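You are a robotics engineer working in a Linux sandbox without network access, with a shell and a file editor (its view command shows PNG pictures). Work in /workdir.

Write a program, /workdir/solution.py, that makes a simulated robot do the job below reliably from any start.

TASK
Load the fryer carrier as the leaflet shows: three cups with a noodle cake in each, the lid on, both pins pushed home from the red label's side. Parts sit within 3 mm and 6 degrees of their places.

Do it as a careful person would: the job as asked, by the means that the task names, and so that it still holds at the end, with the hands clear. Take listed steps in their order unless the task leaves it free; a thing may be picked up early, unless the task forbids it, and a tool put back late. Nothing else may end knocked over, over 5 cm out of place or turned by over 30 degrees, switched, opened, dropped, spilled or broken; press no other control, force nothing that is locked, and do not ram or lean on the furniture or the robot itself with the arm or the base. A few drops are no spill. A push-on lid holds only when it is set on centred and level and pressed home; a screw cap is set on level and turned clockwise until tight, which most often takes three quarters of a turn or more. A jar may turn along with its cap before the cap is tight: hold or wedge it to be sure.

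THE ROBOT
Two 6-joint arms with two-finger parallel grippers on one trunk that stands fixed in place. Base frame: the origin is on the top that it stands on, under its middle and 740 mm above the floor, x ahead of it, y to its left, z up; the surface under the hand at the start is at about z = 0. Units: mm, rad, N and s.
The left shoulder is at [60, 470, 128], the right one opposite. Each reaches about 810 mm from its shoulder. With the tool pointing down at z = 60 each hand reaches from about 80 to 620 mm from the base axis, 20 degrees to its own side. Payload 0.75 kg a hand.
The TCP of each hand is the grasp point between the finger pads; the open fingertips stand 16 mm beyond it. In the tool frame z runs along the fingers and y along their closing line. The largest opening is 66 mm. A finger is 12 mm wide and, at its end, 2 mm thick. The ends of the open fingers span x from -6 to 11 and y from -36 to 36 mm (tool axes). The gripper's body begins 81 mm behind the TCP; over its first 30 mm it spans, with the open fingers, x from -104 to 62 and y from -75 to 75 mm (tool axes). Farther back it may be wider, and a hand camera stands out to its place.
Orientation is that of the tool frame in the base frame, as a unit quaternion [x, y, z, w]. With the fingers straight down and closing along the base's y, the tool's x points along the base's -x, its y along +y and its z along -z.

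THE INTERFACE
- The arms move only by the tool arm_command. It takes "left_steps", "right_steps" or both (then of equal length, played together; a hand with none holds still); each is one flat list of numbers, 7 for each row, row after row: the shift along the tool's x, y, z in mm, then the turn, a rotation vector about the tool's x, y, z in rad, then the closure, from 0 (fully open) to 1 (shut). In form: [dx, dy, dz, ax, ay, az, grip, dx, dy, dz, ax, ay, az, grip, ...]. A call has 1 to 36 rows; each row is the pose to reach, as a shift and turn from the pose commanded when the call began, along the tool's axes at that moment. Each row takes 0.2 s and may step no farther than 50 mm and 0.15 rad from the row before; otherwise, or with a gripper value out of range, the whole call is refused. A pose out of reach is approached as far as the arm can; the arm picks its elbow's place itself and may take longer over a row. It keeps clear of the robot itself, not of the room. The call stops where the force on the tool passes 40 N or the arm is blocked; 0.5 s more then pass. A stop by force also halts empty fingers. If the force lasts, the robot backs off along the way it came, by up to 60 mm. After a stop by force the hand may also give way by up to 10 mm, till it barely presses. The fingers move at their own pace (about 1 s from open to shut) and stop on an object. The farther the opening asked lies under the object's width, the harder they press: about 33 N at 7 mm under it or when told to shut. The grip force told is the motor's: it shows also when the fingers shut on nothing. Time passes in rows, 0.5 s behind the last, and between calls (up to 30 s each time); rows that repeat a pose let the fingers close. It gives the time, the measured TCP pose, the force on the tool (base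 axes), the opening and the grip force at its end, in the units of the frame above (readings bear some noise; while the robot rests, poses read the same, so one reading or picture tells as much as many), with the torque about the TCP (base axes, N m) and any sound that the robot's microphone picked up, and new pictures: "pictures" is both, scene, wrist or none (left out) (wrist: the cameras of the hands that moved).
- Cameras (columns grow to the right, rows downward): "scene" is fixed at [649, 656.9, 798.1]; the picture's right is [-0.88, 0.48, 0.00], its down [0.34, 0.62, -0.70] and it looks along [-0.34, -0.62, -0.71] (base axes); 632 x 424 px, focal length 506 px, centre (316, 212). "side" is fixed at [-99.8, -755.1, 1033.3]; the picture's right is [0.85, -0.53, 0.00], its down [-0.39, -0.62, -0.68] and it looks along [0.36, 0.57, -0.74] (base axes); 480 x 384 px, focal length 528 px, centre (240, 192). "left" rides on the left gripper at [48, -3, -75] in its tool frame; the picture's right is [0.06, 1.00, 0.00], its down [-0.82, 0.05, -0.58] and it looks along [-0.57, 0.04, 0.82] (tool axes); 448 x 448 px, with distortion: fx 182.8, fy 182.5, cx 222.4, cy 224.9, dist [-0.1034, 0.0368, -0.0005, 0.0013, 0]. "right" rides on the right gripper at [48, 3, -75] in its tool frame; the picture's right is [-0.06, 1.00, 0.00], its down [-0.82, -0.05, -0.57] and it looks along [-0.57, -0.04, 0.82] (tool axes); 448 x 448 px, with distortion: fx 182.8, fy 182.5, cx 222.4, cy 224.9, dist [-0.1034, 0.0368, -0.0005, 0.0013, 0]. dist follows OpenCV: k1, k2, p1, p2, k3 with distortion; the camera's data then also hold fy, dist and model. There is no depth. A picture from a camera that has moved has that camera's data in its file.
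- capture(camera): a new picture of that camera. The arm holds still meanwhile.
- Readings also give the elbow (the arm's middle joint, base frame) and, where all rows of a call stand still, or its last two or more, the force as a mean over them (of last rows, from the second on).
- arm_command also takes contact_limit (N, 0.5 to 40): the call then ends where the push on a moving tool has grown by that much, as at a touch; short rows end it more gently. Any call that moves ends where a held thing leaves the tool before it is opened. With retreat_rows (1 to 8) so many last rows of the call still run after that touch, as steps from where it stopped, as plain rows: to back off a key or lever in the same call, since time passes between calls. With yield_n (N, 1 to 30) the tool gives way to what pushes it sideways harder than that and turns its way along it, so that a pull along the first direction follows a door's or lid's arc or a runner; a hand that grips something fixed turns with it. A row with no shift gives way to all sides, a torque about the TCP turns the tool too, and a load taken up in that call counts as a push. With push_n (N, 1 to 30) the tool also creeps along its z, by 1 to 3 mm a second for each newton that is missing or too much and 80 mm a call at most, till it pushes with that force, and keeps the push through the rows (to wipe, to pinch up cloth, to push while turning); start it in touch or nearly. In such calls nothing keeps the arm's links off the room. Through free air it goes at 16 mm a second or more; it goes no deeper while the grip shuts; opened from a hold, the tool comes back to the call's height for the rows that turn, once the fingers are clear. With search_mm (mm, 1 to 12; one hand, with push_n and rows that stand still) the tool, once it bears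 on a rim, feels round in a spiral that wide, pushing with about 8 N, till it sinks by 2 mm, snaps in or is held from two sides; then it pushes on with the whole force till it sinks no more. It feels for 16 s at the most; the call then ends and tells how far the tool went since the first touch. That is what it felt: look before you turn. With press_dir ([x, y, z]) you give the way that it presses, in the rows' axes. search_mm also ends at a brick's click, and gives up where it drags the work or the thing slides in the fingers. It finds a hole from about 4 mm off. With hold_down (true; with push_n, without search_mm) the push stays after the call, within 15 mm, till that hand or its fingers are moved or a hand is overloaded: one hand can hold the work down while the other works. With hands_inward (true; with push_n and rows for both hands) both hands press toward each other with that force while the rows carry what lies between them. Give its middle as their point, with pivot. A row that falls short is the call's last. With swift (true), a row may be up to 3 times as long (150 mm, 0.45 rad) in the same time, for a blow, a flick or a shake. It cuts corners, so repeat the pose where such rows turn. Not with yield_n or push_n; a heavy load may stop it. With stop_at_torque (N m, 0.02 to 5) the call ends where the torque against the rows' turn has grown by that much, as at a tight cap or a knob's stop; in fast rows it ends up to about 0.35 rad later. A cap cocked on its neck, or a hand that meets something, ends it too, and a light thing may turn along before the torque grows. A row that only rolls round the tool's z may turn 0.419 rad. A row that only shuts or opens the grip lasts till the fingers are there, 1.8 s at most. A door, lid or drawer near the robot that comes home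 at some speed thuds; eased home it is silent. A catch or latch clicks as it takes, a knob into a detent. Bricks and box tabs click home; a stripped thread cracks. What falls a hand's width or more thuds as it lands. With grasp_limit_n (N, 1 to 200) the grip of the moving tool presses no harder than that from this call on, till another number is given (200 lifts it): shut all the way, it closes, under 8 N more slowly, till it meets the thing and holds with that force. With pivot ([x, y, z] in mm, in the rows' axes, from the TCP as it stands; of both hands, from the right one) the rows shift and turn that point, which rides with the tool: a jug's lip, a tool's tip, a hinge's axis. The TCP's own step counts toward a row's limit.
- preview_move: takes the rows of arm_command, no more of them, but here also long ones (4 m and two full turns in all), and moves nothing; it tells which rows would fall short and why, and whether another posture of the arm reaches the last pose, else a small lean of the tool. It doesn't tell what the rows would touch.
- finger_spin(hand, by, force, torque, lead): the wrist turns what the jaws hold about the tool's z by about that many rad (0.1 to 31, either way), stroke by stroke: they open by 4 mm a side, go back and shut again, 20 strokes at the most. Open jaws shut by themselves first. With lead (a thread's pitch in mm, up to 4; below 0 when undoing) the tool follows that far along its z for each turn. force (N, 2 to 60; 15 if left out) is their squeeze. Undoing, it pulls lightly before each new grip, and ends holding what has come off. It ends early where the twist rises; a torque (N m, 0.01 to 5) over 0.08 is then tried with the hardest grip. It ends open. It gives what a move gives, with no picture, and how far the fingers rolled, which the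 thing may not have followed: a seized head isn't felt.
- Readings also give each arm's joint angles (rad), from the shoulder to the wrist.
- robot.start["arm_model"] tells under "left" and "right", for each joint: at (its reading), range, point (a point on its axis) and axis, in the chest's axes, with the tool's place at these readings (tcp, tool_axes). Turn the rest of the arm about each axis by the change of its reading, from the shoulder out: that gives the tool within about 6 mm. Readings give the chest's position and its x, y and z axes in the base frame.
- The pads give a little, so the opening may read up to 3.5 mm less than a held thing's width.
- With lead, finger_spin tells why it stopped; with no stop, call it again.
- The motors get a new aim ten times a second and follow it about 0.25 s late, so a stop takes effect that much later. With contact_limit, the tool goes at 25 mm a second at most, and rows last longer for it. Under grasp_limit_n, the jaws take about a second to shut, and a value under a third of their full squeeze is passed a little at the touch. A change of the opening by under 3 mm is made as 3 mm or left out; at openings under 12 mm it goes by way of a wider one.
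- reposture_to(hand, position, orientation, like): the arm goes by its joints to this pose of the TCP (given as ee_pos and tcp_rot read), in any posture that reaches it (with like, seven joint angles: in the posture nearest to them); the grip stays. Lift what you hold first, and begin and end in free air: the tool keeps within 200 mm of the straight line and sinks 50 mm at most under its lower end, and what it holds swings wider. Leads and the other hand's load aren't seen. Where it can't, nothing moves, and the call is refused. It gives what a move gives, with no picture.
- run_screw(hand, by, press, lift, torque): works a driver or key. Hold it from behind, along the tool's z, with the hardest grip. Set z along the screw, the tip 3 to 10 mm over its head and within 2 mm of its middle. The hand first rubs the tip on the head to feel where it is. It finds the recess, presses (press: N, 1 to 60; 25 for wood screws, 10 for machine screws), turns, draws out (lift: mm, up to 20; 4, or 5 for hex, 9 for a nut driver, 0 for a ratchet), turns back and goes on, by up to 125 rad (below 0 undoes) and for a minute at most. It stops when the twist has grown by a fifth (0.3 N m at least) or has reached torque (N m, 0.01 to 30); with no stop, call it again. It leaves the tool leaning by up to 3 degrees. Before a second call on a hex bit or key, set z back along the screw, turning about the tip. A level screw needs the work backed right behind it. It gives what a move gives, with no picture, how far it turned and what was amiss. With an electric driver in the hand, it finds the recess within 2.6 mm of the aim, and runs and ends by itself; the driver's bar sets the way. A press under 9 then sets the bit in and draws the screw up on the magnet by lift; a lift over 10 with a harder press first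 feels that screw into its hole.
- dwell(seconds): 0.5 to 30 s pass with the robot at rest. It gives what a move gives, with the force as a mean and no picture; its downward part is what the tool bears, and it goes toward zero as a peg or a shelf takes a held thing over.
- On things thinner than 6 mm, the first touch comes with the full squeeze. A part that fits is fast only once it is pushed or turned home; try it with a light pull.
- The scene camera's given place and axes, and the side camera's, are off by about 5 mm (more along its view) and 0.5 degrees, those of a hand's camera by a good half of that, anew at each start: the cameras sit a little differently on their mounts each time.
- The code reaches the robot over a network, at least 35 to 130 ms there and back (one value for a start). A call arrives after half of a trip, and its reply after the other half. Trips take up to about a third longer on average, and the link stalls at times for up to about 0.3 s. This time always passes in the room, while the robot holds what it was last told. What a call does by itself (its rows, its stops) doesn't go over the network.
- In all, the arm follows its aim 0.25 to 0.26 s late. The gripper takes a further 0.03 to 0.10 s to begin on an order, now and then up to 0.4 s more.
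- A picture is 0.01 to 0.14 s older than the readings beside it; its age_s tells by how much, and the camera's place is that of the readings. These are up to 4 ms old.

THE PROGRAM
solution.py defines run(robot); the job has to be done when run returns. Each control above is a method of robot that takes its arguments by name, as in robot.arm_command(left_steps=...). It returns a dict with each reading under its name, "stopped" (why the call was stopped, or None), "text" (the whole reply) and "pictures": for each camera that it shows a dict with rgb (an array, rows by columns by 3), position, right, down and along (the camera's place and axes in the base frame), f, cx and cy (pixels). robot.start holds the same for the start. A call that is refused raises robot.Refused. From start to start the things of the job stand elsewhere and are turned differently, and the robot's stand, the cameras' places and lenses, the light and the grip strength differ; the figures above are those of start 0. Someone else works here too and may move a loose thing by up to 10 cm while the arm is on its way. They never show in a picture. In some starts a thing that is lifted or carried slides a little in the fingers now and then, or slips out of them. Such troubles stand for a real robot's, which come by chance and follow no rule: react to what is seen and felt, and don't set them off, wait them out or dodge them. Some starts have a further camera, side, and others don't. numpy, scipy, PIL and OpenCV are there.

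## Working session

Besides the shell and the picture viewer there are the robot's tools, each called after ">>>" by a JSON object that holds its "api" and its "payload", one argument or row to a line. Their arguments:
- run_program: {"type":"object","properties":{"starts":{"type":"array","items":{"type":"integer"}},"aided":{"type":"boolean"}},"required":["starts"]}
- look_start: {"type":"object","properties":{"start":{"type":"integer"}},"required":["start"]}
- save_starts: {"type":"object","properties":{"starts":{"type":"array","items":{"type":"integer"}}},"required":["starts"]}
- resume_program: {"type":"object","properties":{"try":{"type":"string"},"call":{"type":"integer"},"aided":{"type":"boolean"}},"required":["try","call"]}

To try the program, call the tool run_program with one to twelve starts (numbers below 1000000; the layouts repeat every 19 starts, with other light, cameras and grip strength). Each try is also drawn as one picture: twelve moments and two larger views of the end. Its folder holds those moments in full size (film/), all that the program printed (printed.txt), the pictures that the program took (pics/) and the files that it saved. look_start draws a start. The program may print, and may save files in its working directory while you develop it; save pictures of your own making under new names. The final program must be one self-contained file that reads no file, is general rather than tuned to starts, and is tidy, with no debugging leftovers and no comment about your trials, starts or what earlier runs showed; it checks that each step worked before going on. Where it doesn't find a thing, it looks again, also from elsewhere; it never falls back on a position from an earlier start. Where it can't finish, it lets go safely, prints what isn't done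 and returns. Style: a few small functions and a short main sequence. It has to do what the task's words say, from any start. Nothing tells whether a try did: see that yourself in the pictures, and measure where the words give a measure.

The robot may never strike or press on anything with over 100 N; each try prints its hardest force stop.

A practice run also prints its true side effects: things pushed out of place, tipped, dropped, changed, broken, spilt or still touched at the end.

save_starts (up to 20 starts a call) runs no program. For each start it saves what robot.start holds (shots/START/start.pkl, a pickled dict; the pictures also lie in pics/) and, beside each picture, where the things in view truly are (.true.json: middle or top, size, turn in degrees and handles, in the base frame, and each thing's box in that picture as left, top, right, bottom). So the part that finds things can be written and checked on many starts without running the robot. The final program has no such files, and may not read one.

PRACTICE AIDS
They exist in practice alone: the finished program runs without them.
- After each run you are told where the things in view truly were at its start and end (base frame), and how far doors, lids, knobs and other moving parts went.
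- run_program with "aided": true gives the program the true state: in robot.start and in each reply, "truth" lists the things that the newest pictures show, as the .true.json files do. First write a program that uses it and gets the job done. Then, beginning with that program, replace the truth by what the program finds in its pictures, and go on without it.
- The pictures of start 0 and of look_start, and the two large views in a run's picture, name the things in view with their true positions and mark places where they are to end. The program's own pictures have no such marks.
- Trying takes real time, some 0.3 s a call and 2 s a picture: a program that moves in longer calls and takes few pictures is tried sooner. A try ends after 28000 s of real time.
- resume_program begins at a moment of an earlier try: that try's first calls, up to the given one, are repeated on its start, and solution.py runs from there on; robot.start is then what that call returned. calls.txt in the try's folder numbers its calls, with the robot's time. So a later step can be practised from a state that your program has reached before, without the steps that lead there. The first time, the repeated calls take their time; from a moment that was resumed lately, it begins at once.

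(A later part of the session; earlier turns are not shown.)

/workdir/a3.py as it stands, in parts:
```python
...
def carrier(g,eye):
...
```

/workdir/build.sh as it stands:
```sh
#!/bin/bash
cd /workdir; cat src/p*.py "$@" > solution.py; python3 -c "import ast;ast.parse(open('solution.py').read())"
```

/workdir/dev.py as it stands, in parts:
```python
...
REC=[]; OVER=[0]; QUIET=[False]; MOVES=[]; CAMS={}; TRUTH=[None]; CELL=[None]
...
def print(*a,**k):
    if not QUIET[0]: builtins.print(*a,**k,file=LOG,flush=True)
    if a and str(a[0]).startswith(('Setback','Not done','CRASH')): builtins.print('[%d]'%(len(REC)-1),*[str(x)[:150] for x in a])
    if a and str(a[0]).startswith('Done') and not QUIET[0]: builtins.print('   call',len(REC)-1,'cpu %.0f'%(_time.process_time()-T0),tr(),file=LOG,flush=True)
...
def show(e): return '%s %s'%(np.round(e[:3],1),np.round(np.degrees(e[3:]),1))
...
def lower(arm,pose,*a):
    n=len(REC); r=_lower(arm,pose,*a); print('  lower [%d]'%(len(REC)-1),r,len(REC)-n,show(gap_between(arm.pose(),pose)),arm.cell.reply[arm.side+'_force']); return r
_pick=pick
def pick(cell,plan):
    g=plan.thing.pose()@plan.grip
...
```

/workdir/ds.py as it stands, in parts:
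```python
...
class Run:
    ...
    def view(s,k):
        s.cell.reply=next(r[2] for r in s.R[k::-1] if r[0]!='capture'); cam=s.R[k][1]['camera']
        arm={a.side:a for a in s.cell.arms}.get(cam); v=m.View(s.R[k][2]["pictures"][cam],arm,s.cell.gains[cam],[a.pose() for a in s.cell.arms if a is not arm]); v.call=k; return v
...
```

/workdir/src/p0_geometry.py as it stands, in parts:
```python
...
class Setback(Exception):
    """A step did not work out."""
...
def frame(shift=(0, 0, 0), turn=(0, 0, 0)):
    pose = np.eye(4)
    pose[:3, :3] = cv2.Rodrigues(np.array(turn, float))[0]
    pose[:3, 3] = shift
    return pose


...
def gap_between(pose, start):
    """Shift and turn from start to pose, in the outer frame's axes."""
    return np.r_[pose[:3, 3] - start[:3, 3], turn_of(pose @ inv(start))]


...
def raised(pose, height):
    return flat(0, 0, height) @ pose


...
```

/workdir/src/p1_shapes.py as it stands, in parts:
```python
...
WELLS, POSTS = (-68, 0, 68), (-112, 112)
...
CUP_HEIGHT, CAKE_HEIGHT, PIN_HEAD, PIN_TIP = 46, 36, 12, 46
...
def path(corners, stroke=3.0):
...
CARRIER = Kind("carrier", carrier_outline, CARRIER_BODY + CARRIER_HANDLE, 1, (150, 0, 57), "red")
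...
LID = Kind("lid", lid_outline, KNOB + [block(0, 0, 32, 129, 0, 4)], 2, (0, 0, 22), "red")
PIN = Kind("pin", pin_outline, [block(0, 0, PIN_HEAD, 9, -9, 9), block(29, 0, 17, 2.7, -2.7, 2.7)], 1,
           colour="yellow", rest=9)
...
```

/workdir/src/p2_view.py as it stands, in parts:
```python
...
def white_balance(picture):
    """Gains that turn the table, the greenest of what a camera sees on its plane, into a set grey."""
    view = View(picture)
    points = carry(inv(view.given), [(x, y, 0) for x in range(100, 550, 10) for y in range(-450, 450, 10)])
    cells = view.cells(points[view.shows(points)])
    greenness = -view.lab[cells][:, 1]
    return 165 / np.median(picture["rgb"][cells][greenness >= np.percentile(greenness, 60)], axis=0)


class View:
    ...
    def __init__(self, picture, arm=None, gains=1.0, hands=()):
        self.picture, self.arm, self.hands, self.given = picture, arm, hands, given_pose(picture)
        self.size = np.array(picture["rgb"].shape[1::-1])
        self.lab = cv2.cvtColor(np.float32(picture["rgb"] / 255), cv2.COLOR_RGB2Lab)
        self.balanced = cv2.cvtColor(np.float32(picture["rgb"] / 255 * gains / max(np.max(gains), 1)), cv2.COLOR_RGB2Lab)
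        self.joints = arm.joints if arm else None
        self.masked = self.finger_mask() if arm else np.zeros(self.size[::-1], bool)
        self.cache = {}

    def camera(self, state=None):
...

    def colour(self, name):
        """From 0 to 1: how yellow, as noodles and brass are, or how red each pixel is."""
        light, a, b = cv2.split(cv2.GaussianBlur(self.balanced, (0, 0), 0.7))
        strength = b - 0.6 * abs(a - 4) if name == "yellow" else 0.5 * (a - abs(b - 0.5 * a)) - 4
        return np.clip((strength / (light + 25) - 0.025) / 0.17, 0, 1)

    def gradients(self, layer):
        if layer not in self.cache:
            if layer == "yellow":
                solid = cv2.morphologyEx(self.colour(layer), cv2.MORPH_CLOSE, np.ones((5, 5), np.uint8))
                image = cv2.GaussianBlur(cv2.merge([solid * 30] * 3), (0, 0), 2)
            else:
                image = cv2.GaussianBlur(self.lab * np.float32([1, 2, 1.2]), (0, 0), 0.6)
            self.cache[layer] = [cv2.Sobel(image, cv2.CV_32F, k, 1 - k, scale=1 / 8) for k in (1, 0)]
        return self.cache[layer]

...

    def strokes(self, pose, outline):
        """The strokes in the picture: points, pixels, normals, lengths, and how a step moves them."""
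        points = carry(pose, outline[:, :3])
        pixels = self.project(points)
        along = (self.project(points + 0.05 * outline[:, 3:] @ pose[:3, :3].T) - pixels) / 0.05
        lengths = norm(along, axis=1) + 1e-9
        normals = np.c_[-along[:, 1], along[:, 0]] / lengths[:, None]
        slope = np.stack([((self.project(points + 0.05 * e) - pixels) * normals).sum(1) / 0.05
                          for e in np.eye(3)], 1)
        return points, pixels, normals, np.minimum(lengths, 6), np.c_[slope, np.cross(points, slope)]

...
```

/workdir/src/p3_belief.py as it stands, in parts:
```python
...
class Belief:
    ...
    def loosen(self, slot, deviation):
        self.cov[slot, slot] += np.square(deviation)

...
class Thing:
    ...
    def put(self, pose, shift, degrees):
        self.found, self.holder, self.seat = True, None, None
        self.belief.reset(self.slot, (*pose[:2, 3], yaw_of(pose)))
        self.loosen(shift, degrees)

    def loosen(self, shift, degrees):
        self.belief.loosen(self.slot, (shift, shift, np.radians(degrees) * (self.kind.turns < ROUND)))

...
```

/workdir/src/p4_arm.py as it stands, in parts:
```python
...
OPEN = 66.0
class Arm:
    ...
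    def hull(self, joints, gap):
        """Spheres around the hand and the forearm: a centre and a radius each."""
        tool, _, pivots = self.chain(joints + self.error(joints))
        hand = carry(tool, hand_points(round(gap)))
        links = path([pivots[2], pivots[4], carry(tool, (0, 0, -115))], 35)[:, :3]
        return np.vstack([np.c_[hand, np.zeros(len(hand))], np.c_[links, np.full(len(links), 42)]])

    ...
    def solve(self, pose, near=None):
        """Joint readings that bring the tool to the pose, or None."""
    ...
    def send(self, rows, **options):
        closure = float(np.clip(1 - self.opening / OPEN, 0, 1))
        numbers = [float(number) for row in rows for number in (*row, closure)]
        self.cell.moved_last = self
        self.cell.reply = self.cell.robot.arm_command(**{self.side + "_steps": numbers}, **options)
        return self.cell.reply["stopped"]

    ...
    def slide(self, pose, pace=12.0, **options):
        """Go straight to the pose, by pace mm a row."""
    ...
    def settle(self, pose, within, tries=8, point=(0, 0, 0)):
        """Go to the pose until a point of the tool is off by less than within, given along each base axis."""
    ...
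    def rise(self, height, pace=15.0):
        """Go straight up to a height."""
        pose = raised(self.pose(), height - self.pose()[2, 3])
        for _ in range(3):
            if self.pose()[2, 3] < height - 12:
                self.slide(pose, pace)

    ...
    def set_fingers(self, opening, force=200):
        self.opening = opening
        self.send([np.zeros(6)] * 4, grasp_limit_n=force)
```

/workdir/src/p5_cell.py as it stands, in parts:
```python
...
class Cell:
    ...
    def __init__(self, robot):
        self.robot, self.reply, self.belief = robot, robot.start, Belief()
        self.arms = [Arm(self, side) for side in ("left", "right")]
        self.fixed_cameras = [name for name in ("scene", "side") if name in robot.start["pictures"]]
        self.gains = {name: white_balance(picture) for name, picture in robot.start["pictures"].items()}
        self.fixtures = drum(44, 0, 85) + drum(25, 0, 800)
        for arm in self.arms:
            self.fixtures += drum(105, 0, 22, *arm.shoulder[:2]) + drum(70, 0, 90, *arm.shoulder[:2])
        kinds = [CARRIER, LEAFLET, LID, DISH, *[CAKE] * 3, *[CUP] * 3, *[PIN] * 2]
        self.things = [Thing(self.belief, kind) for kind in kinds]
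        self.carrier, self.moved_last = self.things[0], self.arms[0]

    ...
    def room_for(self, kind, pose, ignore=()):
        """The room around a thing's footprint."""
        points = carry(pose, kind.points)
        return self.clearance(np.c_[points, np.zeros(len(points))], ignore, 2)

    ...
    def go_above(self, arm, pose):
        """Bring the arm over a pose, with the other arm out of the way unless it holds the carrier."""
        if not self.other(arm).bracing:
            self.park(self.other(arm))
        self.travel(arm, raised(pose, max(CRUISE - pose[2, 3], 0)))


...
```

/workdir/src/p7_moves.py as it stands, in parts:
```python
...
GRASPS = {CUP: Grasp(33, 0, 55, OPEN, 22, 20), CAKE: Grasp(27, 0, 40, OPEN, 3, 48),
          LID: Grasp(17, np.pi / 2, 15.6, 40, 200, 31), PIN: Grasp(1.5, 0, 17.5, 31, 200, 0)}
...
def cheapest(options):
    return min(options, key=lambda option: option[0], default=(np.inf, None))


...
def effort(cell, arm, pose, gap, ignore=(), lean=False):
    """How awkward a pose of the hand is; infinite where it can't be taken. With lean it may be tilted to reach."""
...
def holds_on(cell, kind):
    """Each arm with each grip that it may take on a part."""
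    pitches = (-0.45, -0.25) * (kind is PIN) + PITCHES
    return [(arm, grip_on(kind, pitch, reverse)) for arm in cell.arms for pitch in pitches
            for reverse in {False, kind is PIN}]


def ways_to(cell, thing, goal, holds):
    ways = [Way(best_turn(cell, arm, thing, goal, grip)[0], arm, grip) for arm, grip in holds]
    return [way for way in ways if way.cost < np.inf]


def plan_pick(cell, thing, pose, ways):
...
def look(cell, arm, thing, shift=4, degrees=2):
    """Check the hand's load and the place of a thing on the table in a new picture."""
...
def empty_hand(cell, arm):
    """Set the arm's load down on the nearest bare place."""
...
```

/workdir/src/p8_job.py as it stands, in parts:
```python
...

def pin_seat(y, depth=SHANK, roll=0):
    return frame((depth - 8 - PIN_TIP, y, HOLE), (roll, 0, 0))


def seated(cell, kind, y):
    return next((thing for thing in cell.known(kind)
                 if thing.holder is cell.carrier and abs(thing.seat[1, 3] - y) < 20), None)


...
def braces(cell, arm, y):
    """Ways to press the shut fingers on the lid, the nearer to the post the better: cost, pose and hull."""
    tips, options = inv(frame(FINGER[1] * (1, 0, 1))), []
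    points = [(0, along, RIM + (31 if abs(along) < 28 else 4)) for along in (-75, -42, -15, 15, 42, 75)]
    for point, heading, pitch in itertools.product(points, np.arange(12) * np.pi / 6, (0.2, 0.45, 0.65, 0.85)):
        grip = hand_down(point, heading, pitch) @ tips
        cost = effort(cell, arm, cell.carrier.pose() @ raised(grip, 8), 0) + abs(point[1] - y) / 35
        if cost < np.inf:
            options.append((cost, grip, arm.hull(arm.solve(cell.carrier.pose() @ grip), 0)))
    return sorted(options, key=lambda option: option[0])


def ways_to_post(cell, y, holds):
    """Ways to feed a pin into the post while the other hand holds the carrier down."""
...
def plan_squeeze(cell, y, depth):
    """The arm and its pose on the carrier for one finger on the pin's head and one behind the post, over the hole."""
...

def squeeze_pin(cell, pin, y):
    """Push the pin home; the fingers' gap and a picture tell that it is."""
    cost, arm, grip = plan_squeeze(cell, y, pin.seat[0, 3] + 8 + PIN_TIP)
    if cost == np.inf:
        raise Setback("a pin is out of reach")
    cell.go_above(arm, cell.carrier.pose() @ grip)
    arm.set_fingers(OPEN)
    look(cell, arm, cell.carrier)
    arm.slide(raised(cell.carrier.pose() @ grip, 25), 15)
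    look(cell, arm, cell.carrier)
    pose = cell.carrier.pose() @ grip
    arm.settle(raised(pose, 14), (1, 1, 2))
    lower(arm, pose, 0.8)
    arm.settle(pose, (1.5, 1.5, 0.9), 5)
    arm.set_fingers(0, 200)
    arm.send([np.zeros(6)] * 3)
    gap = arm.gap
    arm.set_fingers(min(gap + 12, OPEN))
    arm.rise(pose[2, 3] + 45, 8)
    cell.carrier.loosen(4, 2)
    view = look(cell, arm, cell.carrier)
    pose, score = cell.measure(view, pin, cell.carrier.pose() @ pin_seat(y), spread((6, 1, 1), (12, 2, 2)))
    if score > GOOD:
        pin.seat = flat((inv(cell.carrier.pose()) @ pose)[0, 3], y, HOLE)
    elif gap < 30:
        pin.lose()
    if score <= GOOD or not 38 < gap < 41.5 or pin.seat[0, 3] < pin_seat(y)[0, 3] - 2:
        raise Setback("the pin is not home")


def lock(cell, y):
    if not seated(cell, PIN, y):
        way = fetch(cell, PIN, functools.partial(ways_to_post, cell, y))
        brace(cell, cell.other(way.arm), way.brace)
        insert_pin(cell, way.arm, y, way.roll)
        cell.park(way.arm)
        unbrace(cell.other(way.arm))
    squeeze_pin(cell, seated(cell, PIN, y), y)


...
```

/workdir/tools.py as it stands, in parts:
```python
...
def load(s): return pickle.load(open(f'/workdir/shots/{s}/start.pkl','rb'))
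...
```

```bash
cd /workdir && python3 - <<'EOF'
s=open('src/p8_job.py').read()
a=s.index('def squeeze_pin'); b=s.index("    arm.set_fingers(0, 200)\n")
s=s[:a]+'''def close_on_carrier(cell, arm, grip, opening):
    """Bring the open fingers down to a pose on the carrier, and shut them."""
    cell.go_above(arm, cell.carrier.pose() @ grip)
    arm.set_fingers(opening)
    look(cell, arm, cell.carrier)
    arm.slide(raised(cell.carrier.pose() @ grip, 30), 15)
    look(cell, arm, cell.carrier)
    pose = cell.carrier.pose() @ grip
    arm.settle(raised(pose, 20), (1, 1, 2))
    lower(arm, raised(pose, 1), 1.5)
    arm.settle(pose, (1.5, 1.5, 0.9), 5)
    arm.set_fingers(0, 200)
    arm.send([np.zeros(6)] * 3)
    cell.carrier.loosen(4, 2)


def squeeze_pin(cell, pin, y):
    """Push the pin home; the fingers' gap and a picture tell that it is."""
    cost, arm, grip = plan_squeeze(cell, y, pin.seat[0, 3] + 8 + PIN_TIP)
    if cost == np.inf:
        raise Setback("a pin is out of reach")
    close_on_carrier(cell, arm, grip, OPEN)
'''+s[b+len("    arm.set_fingers(0, 200)\n    arm.send([np.zeros(6)] * 3)\n"):]
s=s.replace('''    arm.rise(pose[2, 3] + 45, 8)
    cell.carrier.loosen(4, 2)
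''','''    arm.rise(arm.pose()[2, 3] + 45, 8)
''')
s=s.replace('''def lock(cell, y):
''','''def pin_effort(cell, posts, shift):
    """How awkward the worst of these posts would be with the carrier shifted."""
    cell.belief.state[cell.carrier.slot] += shift
    pose, riders = cell.carrier.pose(), [thing for thing in cell.things if cell.carrier in (thing, thing.holder)]
    cost = np.inf
    if not any(shift) or cell.room_for(CARRIER, pose, riders) > 8:
        cost = max(cheapest(ways_to_post(cell, y, holds_on(cell, PIN)))[0] + plan_squeeze(cell, y, 20)[0] for y in posts)
        cost = min(cost, 100 + norm(pose[:2, 3] - MIDDLE))
    cell.belief.state[cell.carrier.slot] -= shift
    return cost


def ease_carrier(cell, posts):
    """Where a post can't be worked on well, draw the carrier a little way by the lid's knob."""
    cost, lid = pin_effort(cell, posts, np.zeros(3)), seated(cell, LID, 0)
    if cost < 15:
        return
    shifts = [35 * np.array((np.cos(angle), np.sin(angle), 0)) for angle in np.arange(8) * np.pi / 4]
    eased, shift = cheapest((pin_effort(cell, posts, shift), shift) for shift in shifts)
    if eased + 2 < cost:
        for arm in cell.arms:
            empty_hand(cell, arm)
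        plan = plan_pick(cell, lid, lid.pose(), ways_to(cell, lid, raised(frame(shift) @ lid.pose(), 10), holds_on(cell, LID)))
        if not plan.way:
            raise Setback("the carrier can't be drawn nearer")
        arm = plan.way.arm
        close_on_carrier(cell, arm, lid.seat @ plan.grip, GRASPS[LID].opening)
        arm.slide(frame(shift) @ arm.pose(), 4)
        cell.carrier.put(frame(shift) @ cell.carrier.pose(), 6, 4)
        arm.set_fingers(GRASPS[LID].opening)
        arm.rise(arm.pose()[2, 3] + 65)
        look(cell, arm, cell.carrier)


def lock(cell, y):
    if cell.rounds_eased < 1 or not seated(cell, PIN, y):
        pass
''')
s=s.replace('''    if cell.rounds_eased < 1 or not seated(cell, PIN, y):
        pass
    if not seated(cell, PIN, y):
''','''    ease_carrier(cell, [post for post in POSTS if post >= y])
    if not seated(cell, PIN, y):
''')
s=s.replace('''def pin_seat(''','''MIDDLE = (280, 0)


def pin_seat(''',1)
open('src/p8_job.py','w').write(s)
EOF
grep -n "def lock" -A12 src/p8_job.py; ./build.sh dev.py
```

```text
240:def lock(cell, y):
241-    ease_carrier(cell, [post for post in POSTS if post >= y])
242-    if not seated(cell, PIN, y):
243-        way = fetch(cell, PIN, functools.partial(ways_to_post, cell, y))
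244-        brace(cell, cell.other(way.arm), way.brace)
245-        insert_pin(cell, way.arm, y, way.roll)
246-        cell.park(way.arm)
247-        unbrace(cell.other(way.arm))
248-    squeeze_pin(cell, seated(cell, PIN, y), y)
249-
250-
251-def get_ready(cell):
252-    """Find everything, and calibrate both arms on the carrier."""
```

```bash
cd /workdir && python3 - <<'EOF'
def sub(path,*pairs):
    s=open(path).read()
    for a,b in pairs:
        assert a in s,(path,a)
        s=s.replace(a,b)
    open(path,'w').write(s)
sub('src/p8_job.py',
('''        cost = max(cheapest(ways_to_post(cell, y, holds_on(cell, PIN)))[0] + plan_squeeze(cell, y, 20)[0] for y in posts)
''','''        cost = max(plan_squeeze(cell, y, 20)[0]
                   + (0 if seated(cell, PIN, y) else cheapest(ways_to_post(cell, y, holds_on(cell, PIN)))[0])
                   for y in posts)
'''),
('''    if cost < 15:
''','''    if cost < (100 if cell.carrier_drawn else 15):
'''),
('''        cell.carrier.put(frame(shift) @ cell.carrier.pose(), 6, 4)
''','''        cell.carrier.put(frame(shift) @ cell.carrier.pose(), 6, 4)
        cell.carrier_drawn = True
'''))
sub('src/p5_cell.py',("self.carrier, self.moved_last = self.things[0], self.arms[0]","self.carrier, self.carrier_drawn, self.moved_last = self.things[0], False, self.arms[0]"))
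sub('dev.py',("_pick=pick\n","""_feel=feel_in
def feel_in(arm,pose):
    n=len(REC); r=_feel(arm,pose); print('  feel [%d]'%(len(REC)-1),r,len(REC)-n,show(gap_between(arm.pose(),pose)),arm.cell.reply[arm.side+'_force']); return r
_pe=pin_effort
def pin_effort(cell,posts,shift):
    r=_pe(cell,posts,shift); print('  pin_effort',shift,'%.1f'%r); return r
_pick=pick
"""))
EOF
./build.sh dev.py
cat > res.py <<'EOF'
import sys,glob,pickle,os,re,numpy as np
# final state from the truth in an aided run's record
for d in sorted(glob.glob('/workdir/runs/'+sys.argv[1])):
    L=open(d+'/log.txt').read(); R=pickle.load(open(d+'/rec.pkl','rb'))
    T=[r[2]['truth'] for r in R if r[2].get('truth') and r[2].get('pictures')]
    o=[]
    if T:
        T=T[-1]; c=[t for t in T if 'fryer' in t['name']]
        if c:
            c=c[0]; a=np.radians(c['yaw']+90); M=np.array([[np.cos(a),np.sin(a)],[-np.sin(a),np.cos(a)]])
            for t in T:
                p=M@(np.array(t['centre'][:2])-c['centre'][:2])+(74.5,0)
                if t is not c and 'leaf' not in t['name'] and t['centre'][2]>24: o.append('%s(%.0f,%.0f,%.0f|%.0f)'%(t['name'][-4:].strip(),*p,t['centre'][2],t['tilt']))
    print(os.path.basename(d),len(R),'cpu',re.findall(r'cpu (\d+)',L)[-1:], 'DONE' if 'Done: pin 2' in L else 'FAIL',' '.join(o))
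EOF
```

```text
(no output)
```

>>> {"api": "run_program", "payload": {
  "starts": [73,59,63,57,58,60],
  "aided": true
}}

```text
start 73: the program ran to its end; ended at 1342 s after 631 calls; force stops 1, the hardest at 47 N; side effects: none; picture: runs/014_start73/film.png
truly, at the start (base frame, mm): fryer carrier middle [212.0, 117.0, 43.0], turned -101.0 degrees; perforated steel cup middle [-81.0, 129.0, 23.0], turned -133.0 degrees; small noodle cake middle [129.0, -180.0, 22.0], turned -70.0 degrees; perforated steel cup middle [-63.0, 343.0, 23.0], turned 130.0 degrees; small noodle cake middle [216.0, -228.0, 22.0], turned -30.0 degrees; perforated steel cup middle [178.0, 336.0, 23.0], turned -87.0 degrees; small noodle cake middle [251.0, -135.0, 22.0], turned 10.0 degrees; carrier lid middle [341.0, 452.0, 16.0], turned -118.0 degrees; brass locking pin middle [84.0, 308.0, 9.0], turned -50.0 degrees; brass locking pin middle [29.0, 184.0, 9.0], turned 163.0 degrees; leaflet middle [475.0, -94.0, 133.0], turned -88.0 degrees; white cake dish middle [203.0, -192.0, 8.0], turned -70.0 degrees
truly, at the end (base frame, mm): fryer carrier middle [182.0, 132.0, 43.0], turned -90.0 degrees; perforated steel cup middle [107.0, 65.0, 31.0], turned -47.0 degrees; perforated steel cup middle [108.0, 200.0, 31.0], turned 165.0 degrees; perforated steel cup middle [107.0, 133.0, 31.0], turned -57.0 degrees; small noodle cake middle [107.0, 132.0, 30.0], turned 21.0 degrees; carrier lid middle [108.0, 132.0, 70.0], turned 90.0 degrees; brass locking pin middle [79.0, 245.0, 61.0], turned -91.0 degrees; brass locking pin middle [104.0, 21.0, 67.0], turned -90.0 degrees; white cake dish middle [203.0, -192.0, 8.0], turned -70.0 degrees; leaflet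 middle [475.0, -94.0, 133.0], turned -88.0 degrees
[428] Setback: the pin doesn't go in
[458] Setback: the left arm stopped in row 3 (right hand): the force on the tool passed its limit at 47 N (the readings are from after the stop); the commanded pose 
[460] Setback: the left arm stopped in row 3 (left hand): the held thing left the tool; the commanded pose is now the measured one
[469] Setback: the pin is not where it was
[545] Setback: no pin is found
[621] Setback: the pin is not where it was
[629] Setback: the pin is not where it was
[629] Not done: pin 2

start 59: the program crashed; ended at 621 s after 277 calls; force stops 0; side effects: none; picture: runs/014_start59/film.png
truly, at the start (base frame, mm): fryer carrier middle [285.0, 138.0, 43.0], turned 95.0 degrees; perforated steel cup middle [50.0, 333.0, 23.0], turned -113.0 degrees; small noodle cake middle [130.0, -205.0, 22.0], turned -84.0 degrees; perforated steel cup middle [229.0, 444.0, 23.0], turned 106.0 degrees; small noodle cake middle [202.0, -273.0, 22.0], turned -44.0 degrees; perforated steel cup middle [322.0, 449.0, 23.0], turned 180.0 degrees; small noodle cake middle [260.0, -192.0, 22.0], turned -4.0 degrees; carrier lid middle [512.0, 251.0, 16.0], turned -69.0 degrees; brass locking pin middle [472.0, -3.0, 9.0], turned 4.0 degrees; brass locking pin middle [236.0, -47.0, 9.0], turned -55.0 degrees; leaflet middle [625.0, -125.0, 133.0], turned -89.0 degrees; white cake dish middle [199.0, -236.0, 8.0], turned -84.0 degrees
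truly, at the end (base frame, mm): fryer carrier middle [285.0, 138.0, 43.0], turned 95.0 degrees; perforated steel cup middle [365.0, 75.0, 31.0], turned -77.0 degrees; small noodle cake middle [351.0, 211.0, 30.0], turned 61.0 degrees; perforated steel cup middle [359.0, 143.0, 31.0], turned 18.0 degrees; small noodle cake middle [366.0, 73.0, 30.0], turned -35.0 degrees; perforated steel cup middle [353.0, 211.0, 31.0], turned 16.0 degrees; carrier lid middle [359.0, 144.0, 70.0], turned 95.0 degrees; brass locking pin middle [472.0, -3.0, 9.0], turned 4.0 degrees; brass locking pin middle [236.0, -47.0, 9.0], turned -55.0 degrees; white cake dish middle [199.0, -236.0, 8.0], turned -84.0 degrees; leaflet middle [625.0, -125.0, 133.0], turned -89.0 degrees
(cell, *steps[0][1:]):
                    ~~~~~~~^^^^^^^^^^^^^^^^^^^^^
  File "solution.py", line 1530, in attempt
    step(cell, *arguments)
    ~~~~^^^^^^^^^^^^^^^^^^
  File "solution.py", line 1478, in lock
    ease_carrier(cell, [post for post in POSTS if post >= y])
    ~~~~~~~~~~~~^^^^^^^^^^^^^^^^^^^^^^^^^^^^^^^^^^^^^^^^^^^^^
  File "solution.py", line 1460, in ease_carrier
    eased, shift = cheapest((pin_effort(cell, posts, shift), shift) for shift in shifts)
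                   ~~~~~~~~^^^^^^^^^^^^^^^^^^^^^^^^^^^^^^^^^^^^^^^^^^^^^^^^^^^^^^^^^^^^^
  File "solution.py", line 1035, in cheapest
    return min(options, key=lambda option: option[0], default=(np.inf, None))
  File "solution.py", line 1460, in <genexpr>
    eased, shift = cheapest((pin_effort(cell, posts, shift), shift) for shift in shifts)
                             ~~~~~~~~~~^^^^^^^^^^^^^^^^^^^^
  File "solution.py", line 1603, in pin_effort
    r=_pe(cell,posts,shift); print('  pin_effort',shift,'%.1f'%r); return r
  File "solution.py", line 1446, in pin_effort
    cost = max(plan_squeeze(cell, y, 20)[0]
               + (0 if seated(cell, PIN, y) else cheapest(ways_to_post(cell, y, holds_on(cell, PIN)))[0])
               for y in posts)
  File "solution.py", line 1447, in <genexpr>
    + (0 if seated(cell, PIN, y) else cheapest(ways_to_post(cell, y, holds_on(cell, PIN)))[0])
                                               ~~~~~~~~~~~~^^^^^^^^^^^^^^^^^^^^^^^^^^^^^^
  File "solution.py", line 1332, in ways_to_post
    for more, hold, other_hull in braces_of(cell.other(arm)):
                                  ~~~~~~~~~^^^^^^^^^^^^^^^^^
  File "solution.py", line 1325, in <lambda>
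    ways, braces_of, gap = [], functools.cache(lambda arm: braces(cell, arm, y)), GRASPS[PIN].opening
                                                           ~~~~~~^^^^^^^^^^^^^^
  File "solution.py", line 1319, in braces
    options.append((cost, grip, arm.hull(arm.solve(cell.carrier.pose() @ grip), 0)))
                                ~~~~~~~~^^^^^^^^^^^^^^^^^^^^^^^^^^^^^^^^^^^^^^^^^^
  File "solution.py", line 612, in hull
    tool, _, pivots = self.chain(joints + self.error(joints))
                                          ~~~~~~~~~~^^^^^^^^
  File "solution.py", line 597, in error
    error = learnt[:6] + learnt[6:12] * (joints - (1, 0.3, 1.3, 0, 1.5, 0.5))
                                         ~~~~~~~^~~~~~~~~~~~~~~~~~~~~~~~~~~~
TypeError: unsupported operand type(s) for -: 'NoneType' and 'tuple'

start 63: the program did not end by itself; ended at 141 s after 61 calls; force stops 0; side effects: none; picture: runs/014_start63/film.png
truly, at the start (base frame, mm): fryer carrier middle [419.0, 110.0, 43.0], turned -1.0 degrees; perforated steel cup middle [164.0, 266.0, 23.0], turned 141.0 degrees; small noodle cake middle [204.0, -105.0, 22.0], turned -113.0 degrees; perforated steel cup middle [393.0, 329.0, 23.0], turned -6.0 degrees; small noodle cake middle [234.0, -200.0, 22.0], turned -73.0 degrees; perforated steel cup middle [342.0, 409.0, 23.0], turned -92.0 degrees; small noodle cake middle [324.0, -157.0, 22.0], turned -33.0 degrees; carrier lid middle [613.0, 391.0, 16.0], turned 162.0 degrees; brass locking pin middle [215.0, 120.0, 9.0], turned -72.0 degrees; brass locking pin middle [240.0, 35.0, 9.0], turned -95.0 degrees; white cake dish middle [249.0, -165.0, 8.0], turned -113.0 degrees; leaflet middle [670.0, -70.0, 133.0], turned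 -89.0 degrees
truly, at the end (base frame, mm): fryer carrier middle [419.0, 110.0, 43.0], turned -1.0 degrees; perforated steel cup middle [164.0, 266.0, 23.0], turned 141.0 degrees; small noodle cake middle [204.0, -105.0, 22.0], turned -113.0 degrees; perforated steel cup middle [393.0, 329.0, 23.0], turned -6.0 degrees; small noodle cake middle [234.0, -200.0, 22.0], turned -73.0 degrees; perforated steel cup middle [342.0, 409.0, 23.0], turned -92.0 degrees; small noodle cake middle [324.0, -157.0, 22.0], turned -33.0 degrees; carrier lid middle [613.0, 391.0, 16.0], turned 162.0 degrees; brass locking pin middle [215.0, 120.0, 9.0], turned -72.0 degrees; brass locking pin middle [240.0, 35.0, 9.0], turned -95.0 degrees; white cake dish middle [249.0, -165.0, 8.0], turned -113.0 degrees; leaflet middle [670.0, -70.0, 133.0], turned -89.0 degrees

start 57: the program did not end by itself; ended at 80 s after 38 calls; force stops 0; side effects: none; picture: runs/014_start57/film.png
truly, at the start (base frame, mm): fryer carrier middle [364.0, 50.0, 43.0], turned -90.0 degrees; perforated steel cup middle [294.0, 276.0, 23.0], turned -109.0 degrees; small noodle cake middle [247.0, -193.0, 22.0], turned -97.0 degrees; perforated steel cup middle [254.0, 415.0, 23.0], turned -97.0 degrees; small noodle cake middle [302.0, -275.0, 22.0], turned -57.0 degrees; perforated steel cup middle [194.0, 26.0, 23.0], turned -5.0 degrees; small noodle cake middle [376.0, -208.0, 22.0], turned -17.0 degrees; carrier lid middle [541.0, 280.0, 16.0], turned 165.0 degrees; brass locking pin middle [188.0, 247.0, 9.0], turned -64.0 degrees; brass locking pin middle [169.0, 172.0, 9.0], turned 120.0 degrees; white cake dish middle [307.0, -237.0, 8.0], turned -97.0 degrees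; leaflet middle [610.0, -162.0, 133.0], turned -87.0 degrees
truly, at the end (base frame, mm): fryer carrier middle [364.0, 50.0, 43.0], turned -90.0 degrees; perforated steel cup middle [294.0, 276.0, 23.0], turned -109.0 degrees; small noodle cake middle [247.0, -193.0, 22.0], turned -97.0 degrees; perforated steel cup middle [254.0, 415.0, 23.0], turned -97.0 degrees; small noodle cake middle [302.0, -275.0, 22.0], turned -57.0 degrees; perforated steel cup middle [194.0, 26.0, 23.0], turned -5.0 degrees; small noodle cake middle [376.0, -208.0, 22.0], turned -17.0 degrees; carrier lid middle [541.0, 280.0, 16.0], turned 165.0 degrees; brass locking pin middle [188.0, 247.0, 9.0], turned -64.0 degrees; brass locking pin middle [169.0, 172.0, 9.0], turned 120.0 degrees; white cake dish middle [307.0, -237.0, 8.0], turned -97.0 degrees; leaflet middle [610.0, -162.0, 133.0], turned -87.0 degrees

start 58: the program ran to its end; ended at 1192 s after 537 calls; force stops 0; side effects: none; picture: runs/014_start58/film.png
truly, at the start (base frame, mm): fryer carrier middle [401.0, 121.0, 43.0], turned -95.0 degrees; perforated steel cup middle [207.0, 345.0, 23.0], turned 79.0 degrees; small noodle cake middle [256.0, -163.0, 22.0], turned -76.0 degrees; perforated steel cup middle [216.0, 189.0, 23.0], turned 138.0 degrees; small noodle cake middle [337.0, -220.0, 22.0], turned -36.0 degrees; perforated steel cup middle [255.0, 454.0, 23.0], turned 18.0 degrees; small noodle cake middle [382.0, -132.0, 22.0], turned 4.0 degrees; carrier lid middle [522.0, 368.0, 16.0], turned -171.0 degrees; brass locking pin middle [78.0, 284.0, 9.0], turned 171.0 degrees; brass locking pin middle [78.0, 124.0, 9.0], turned 170.0 degrees; white cake dish middle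 [328.0, -184.0, 8.0], turned -76.0 degrees; leaflet middle [663.0, -164.0, 133.0], turned -86.0 degrees
truly, at the end (base frame, mm): fryer carrier middle [385.0, 132.0, 43.0], turned -89.0 degrees; small noodle cake middle [311.0, 61.0, 30.0], turned -79.0 degrees; perforated steel cup middle [310.0, 199.0, 31.0], turned 63.0 degrees; small noodle cake middle [312.0, 199.0, 30.0], turned 10.0 degrees; perforated steel cup middle [311.0, 131.0, 31.0], turned 0.0 degrees; small noodle cake middle [313.0, 129.0, 30.0], turned 22.0 degrees; carrier lid middle [310.0, 132.0, 70.0], turned 91.0 degrees; brass locking pin middle [306.0, 243.0, 67.0], turned -89.0 degrees; brass locking pin middle [309.0, 19.0, 67.0], turned 91.0 degrees; white cake dish middle [328.0, -184.0, 8.0], turned -76.0 degrees
[382] Setback: the pin is not home

start 60: the program did not end by itself; ended at 69 s after 41 calls; force stops 0; side effects: none; picture: runs/014_start60/film.png
truly, at the start (base frame, mm): fryer carrier middle [429.0, 16.0, 43.0], turned -92.0 degrees; perforated steel cup middle [254.0, 18.0, 23.0], turned -108.0 degrees; small noodle cake middle [327.0, -252.0, 22.0], turned -104.0 degrees; perforated steel cup middle [400.0, 343.0, 23.0], turned 8.0 degrees; small noodle cake middle [371.0, -341.0, 22.0], turned -64.0 degrees; perforated steel cup middle [403.0, 257.0, 23.0], turned -117.0 degrees; small noodle cake middle [453.0, -284.0, 22.0], turned -24.0 degrees; carrier lid middle [583.0, 311.0, 16.0], turned 42.0 degrees; brass locking pin middle [145.0, 256.0, 9.0], turned 19.0 degrees; brass locking pin middle [244.0, -80.0, 9.0], turned -29.0 degrees; white cake dish middle [380.0, -304.0, 8.0], turned -104.0 degrees; leaflet middle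 [684.0, -212.0, 133.0], turned -89.0 degrees
truly, at the end (base frame, mm): fryer carrier middle [429.0, 16.0, 43.0], turned -92.0 degrees; perforated steel cup middle [254.0, 18.0, 23.0], turned -108.0 degrees; small noodle cake middle [327.0, -252.0, 22.0], turned -104.0 degrees; perforated steel cup middle [400.0, 343.0, 23.0], turned 8.0 degrees; small noodle cake middle [371.0, -341.0, 22.0], turned -64.0 degrees; perforated steel cup middle [403.0, 257.0, 23.0], turned -117.0 degrees; small noodle cake middle [453.0, -284.0, 22.0], turned -24.0 degrees; carrier lid middle [583.0, 311.0, 16.0], turned 42.0 degrees; brass locking pin middle [145.0, 256.0, 9.0], turned 19.0 degrees; brass locking pin middle [244.0, -80.0, 9.0], turned -29.0 degrees; white cake dish middle [380.0, -304.0, 8.0], turned -104.0 degrees; leaflet middle [684.0, -212.0, 133.0], turned -89.0 degrees
```

```bash
cd /workdir && free -m; cat /sys/fs/cgroup/memory.max /sys/fs/cgroup/memory.events 2>/dev/null; for s in 63 57 60; do ls runs/014_start$s | tr '\n' ' '; echo; cat runs/014_start$s/printed.txt | tail -3; tail -2 runs/014_start$s/log.txt | cut -c1-150; done
```

```text
               total        used        free      shared  buff/cache   available
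Mem:            3984         337        3472          13         399        3647
Swap:              0           0           0
calls.txt film film.png log.txt ov pics printed.txt solution.py 
  fit 45 [30] obse cake 0.79 len 51 moved [  2.5   2.  -17.5] [ 0.2 -0.1 -0. ] at [ 319.3 -156.8  -13.5]
CONFIRM [61] cake True [ 316. -160.] [ 316.6 -158.9] 0 err 7.6 0
calls.txt film film.png log.txt ov pics printed.txt solution.py 
  fit 12 [34] obse leaflet 0.76 len 400 moved [-2.8 -2.3  9.3] [-0.2  1.6 -0.3] at [ 604.3 -161.9    9.3]
CONFIRM [37] leaflet True [ 616. -172.] [ 606.6 -160. ] 3 err 4.0 0
calls.txt film film.png log.txt ov pics printed.txt solution.py 
CONFIRM [37] leaflet True [ 696. -204.] [ 681.1 -213.8] 1 err 3.5 -0
  fit 13 [39] obse carrier 0.70 len 1408 moved [-0.4  0.4 -0. ] [-0.1  0.  -0. ] at [354.8  17.3  -0. ]
```

```bash
cd /workdir && cat > sub.py <<'EOF'
def sub(path,*pairs):
    s=open(path).read()
    for a,b in pairs:
        assert a in s,(path,a)
        s=s.replace(a,b)
    open(path,'w').write(s)
def between(path,a,b,new):
    s=open(path).read(); i=s.index(a); j=s.index(b,i) if b else len(s)
    open(path,'w').write(s[:i]+new+s[j:])
EOF
python3 - <<'EOF'
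from sub import *
between('src/p2_view.py','    def gradients(self','    def strokes(','''    @functools.lru_cache(4)
    def gradients(self, layer):
        if layer == "yellow":
            solid = cv2.morphologyEx(self.colour(layer), cv2.MORPH_CLOSE, np.ones((5, 5), np.uint8))
            image = cv2.GaussianBlur(cv2.merge([solid * 30] * 3), (0, 0), 2)
        else:
            image = cv2.GaussianBlur(self.lab() * np.float32([1, 2, 1.2]), (0, 0), 0.6)
        return [cv2.Sobel(image, cv2.CV_32F, k, 1 - k, scale=1 / 8) for k in (1, 0)]

    @functools.lru_cache(2)
    def edges(self, layer):
        """For each pixel and each of 12 directions: how much an edge runs through it."""
        gx, gy = self.gradients(layer)
        xx, xy, yy = (cv2.GaussianBlur(g.sum(2), (0, 0), 0.7) for g in (gx * gx, gx * gy, gy * gy))
        angle, size = np.arctan2(2 * xy, xx - yy) / 2, np.sqrt(np.hypot(xx - yy, 2 * xy))
        v, u = np.indices(size.shape, np.float32)
        beside = [cv2.remap(size, u + s * np.cos(angle), v + s * np.sin(angle), cv2.INTER_LINEAR) for s in (-1, 1)]
        edge = (size >= np.maximum(*beside)) * (size > 0.7) * ~self.masked * size ** 2 / (size ** 2 + 4)
        away = angle[..., None] - np.arange(12, dtype=np.float32) * np.pi / 12
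        return edge[..., None] * np.exp(5 * np.cos(2 * away) - 5)

    @functools.lru_cache(4)
    def edge_map(self, layer, blur):
        """The same for edges that run nearby, beyond mere clutter."""
        near = np.tanh(cv2.GaussianBlur(self.edges(layer), (0, 0), blur) * 3 * blur)
        near -= 0.7 * near.mean(2, keepdims=True) + 0.1
        near[self.masked] = near[[0, -1]] = near[:, [0, -1]] = 0
        return near

''')
sub('src/p2_view.py',
('''        self.lab = cv2.cvtColor(np.float32(picture["rgb"] / 255), cv2.COLOR_RGB2Lab)
        self.balanced = cv2.cvtColor(np.float32(picture["rgb"] / 255 * gains / max(np.max(gains), 1)), cv2.COLOR_RGB2Lab)
''','''        self.gains = gains / max(np.max(gains), 1)
'''),
("        self.cache = {}\n",""),
("-view.lab[cells][:, 1]","-view.lab()[cells][:, 1]"),
('''    def colour(self, name):''','''    def lab(self, gains=1.0):
        return cv2.cvtColor(np.float32(self.picture["rgb"] / 255 * gains), cv2.COLOR_RGB2Lab)

    def colour(self, name):'''),
("cv2.GaussianBlur(self.balanced, (0, 0), 0.7)","cv2.GaussianBlur(self.lab(self.gains), (0, 0), 0.7)"))
sub('src/p8_job.py',('''        cost = effort(cell, arm, cell.carrier.pose() @ raised(grip, 8), 0) + abs(point[1] - y) / 35
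        if cost < np.inf:
            options.append((cost, grip, arm.hull(arm.solve(cell.carrier.pose() @ grip), 0)))
''','''        cost = effort(cell, arm, cell.carrier.pose() @ raised(grip, 8), 0) + abs(point[1] - y) / 35
        if cost < np.inf and (joints := arm.solve(cell.carrier.pose() @ grip)) is not None:
            options.append((cost, grip, arm.hull(joints, 0)))
'''))
EOF
./build.sh dev.py; OMP_NUM_THREADS=1 /usr/bin/time -v python3 id4.py 014_start73 2>&1 | grep -E "start73|Maximum res" | cut -c1-200; grep -E "PICK|Setback|Done|pin_effort|feel" runs/014_start73/log.txt | cut -c1-130
```

```text
Done: finding the parts
PICK [59] cup left cost 1.2 [-81.8 130.4  43.1] pitch 0.05 [ 1.9  0.2  2.   0.1  0.9 -0.7]
  feel [79] True 1 [ 0.5 -0.3 -0.2] [ 0.1  0.2 -0.2] [-0.1, 0.0, 4.9]
Done: cup 1
PICK [84] cup left cost 1.4 [181.4 333.9  43.1] pitch 0.05 [ 0.8 -0.4  2.6  0.   0.9 -0.5]
  feel [106] True 2 [ 0.8  0.2 -0.8] [ 0.1 -0.   0.1] [3.3, -11.6, -3.4]
Done: cup 2
PICK [112] cup left cost 1.3 [-60.2 342.5  43.1] pitch 0.05 [ 2.4 -0.4  2.6 -0.   0.9  0.8]
  feel [131] True 1 [-0.5  0.2 -0.7] [-0.2 -0.2  0.2] [3.7, 0.2, 5.9]
Done: cup 3
PICK [136] cake right cost 2.4 [ 128.7 -182.1   41.3] pitch 0.25 [ 1.3 -0.1  2.4  0.   0.6  0. ]
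Done: cake 1
PICK [160] cake right cost 3.1 [ 250.9 -138.9   41.1] pitch 0.45 [ 1.   0.   2.3  0.   0.4 -0. ]
Done: cake 2
PICK [190] cake right cost 5.1 [ 211.7 -227.    39.9] pitch 0.78 [ 1.4  0.3  2.1 -0.6  1.3  2.5]
Done: cake 3
PICK [215] lid left cost 1.3 [345.5 451.4  27.1] pitch 0.05 [ 0.1  0.   2.3 -0.   0.8  1.2]
  feel [238] True 1 [ 0.1  1.6 -1. ] [ 0.1  0.  -0.1] [-1.8, -2.5, 3.5]
Done: lid
  pin_effort [0. 0. 0.] 21.8
  pin_effort [35.  0.  0.] 12.1
  pin_effort [24.7 24.7  0. ] 13.1
  pin_effort [ 0. 35.  0.] 15.7
  pin_effort [-24.7  24.7   0. ] 324.7
  pin_effort [-35.   0.   0.] inf
  pin_effort [-24.7 -24.7   0. ] 294.3
  pin_effort [ -0. -35.   0.] 268.0
  pin_effort [ 24.7 -24.7   0. ] 12.1
PICK [265] pin left cost 1.2 [ 35.1 199.2  20.6] pitch 0.05 [ 1.6 -0.   2.4  0.   0.8 -0.2]
PICK [284] pin right cost 12.3 [249.   -7.5  18.4] pitch 0.45 [1.1 0.4 1.8 0.4 0.5 2.4]
Done: pin 1
  pin_effort [0. 0. 0.] 10.5
PICK [378] pin left cost 10.4 [ 72.6 296.9  20.8] pitch 0.25 [ 1.7 -0.2  2.6 -0.2  1.   2.6]
Setback: the pin doesn't go in
  pin_effort [0. 0. 0.] 10.5
Setback: the left arm stopped in row 3 (right hand): the force on the tool passed its limit at 47 N (the readings are from after t
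Setback: the left arm stopped in row 3 (left hand): the held thing left the tool; the commanded pose is now the measured one
  pin_effort [0. 0. 0.] 10.5
PICK [465] pin left cost 13.1 [ 22.8 331.8  20.8] pitch 0.25 [ 2.  -0.3  2.7 -0.2  1.   2.7]
Setback: the pin is not where it was
  pin_effort [0. 0. 0.] 10.5
Setback: no pin is found
  pin_effort [0. 0. 0.] 10.5
PICK [618] pin left cost 8.9 [ 65.4 209.9  20.6] pitch 0.05 [ 1.5 -0.1  2.4  0.   0.8  0.2]
Setback: the pin is not where it was
  pin_effort [0. 0. 0.] 10.6
PICK [624] pin left cost 9.5 [ 64.4 242.7  20.6] pitch 0.05 [ 1.6 -0.1  2.5 -0.1  0.8  1.6]
Setback: the pin is not where it was
```

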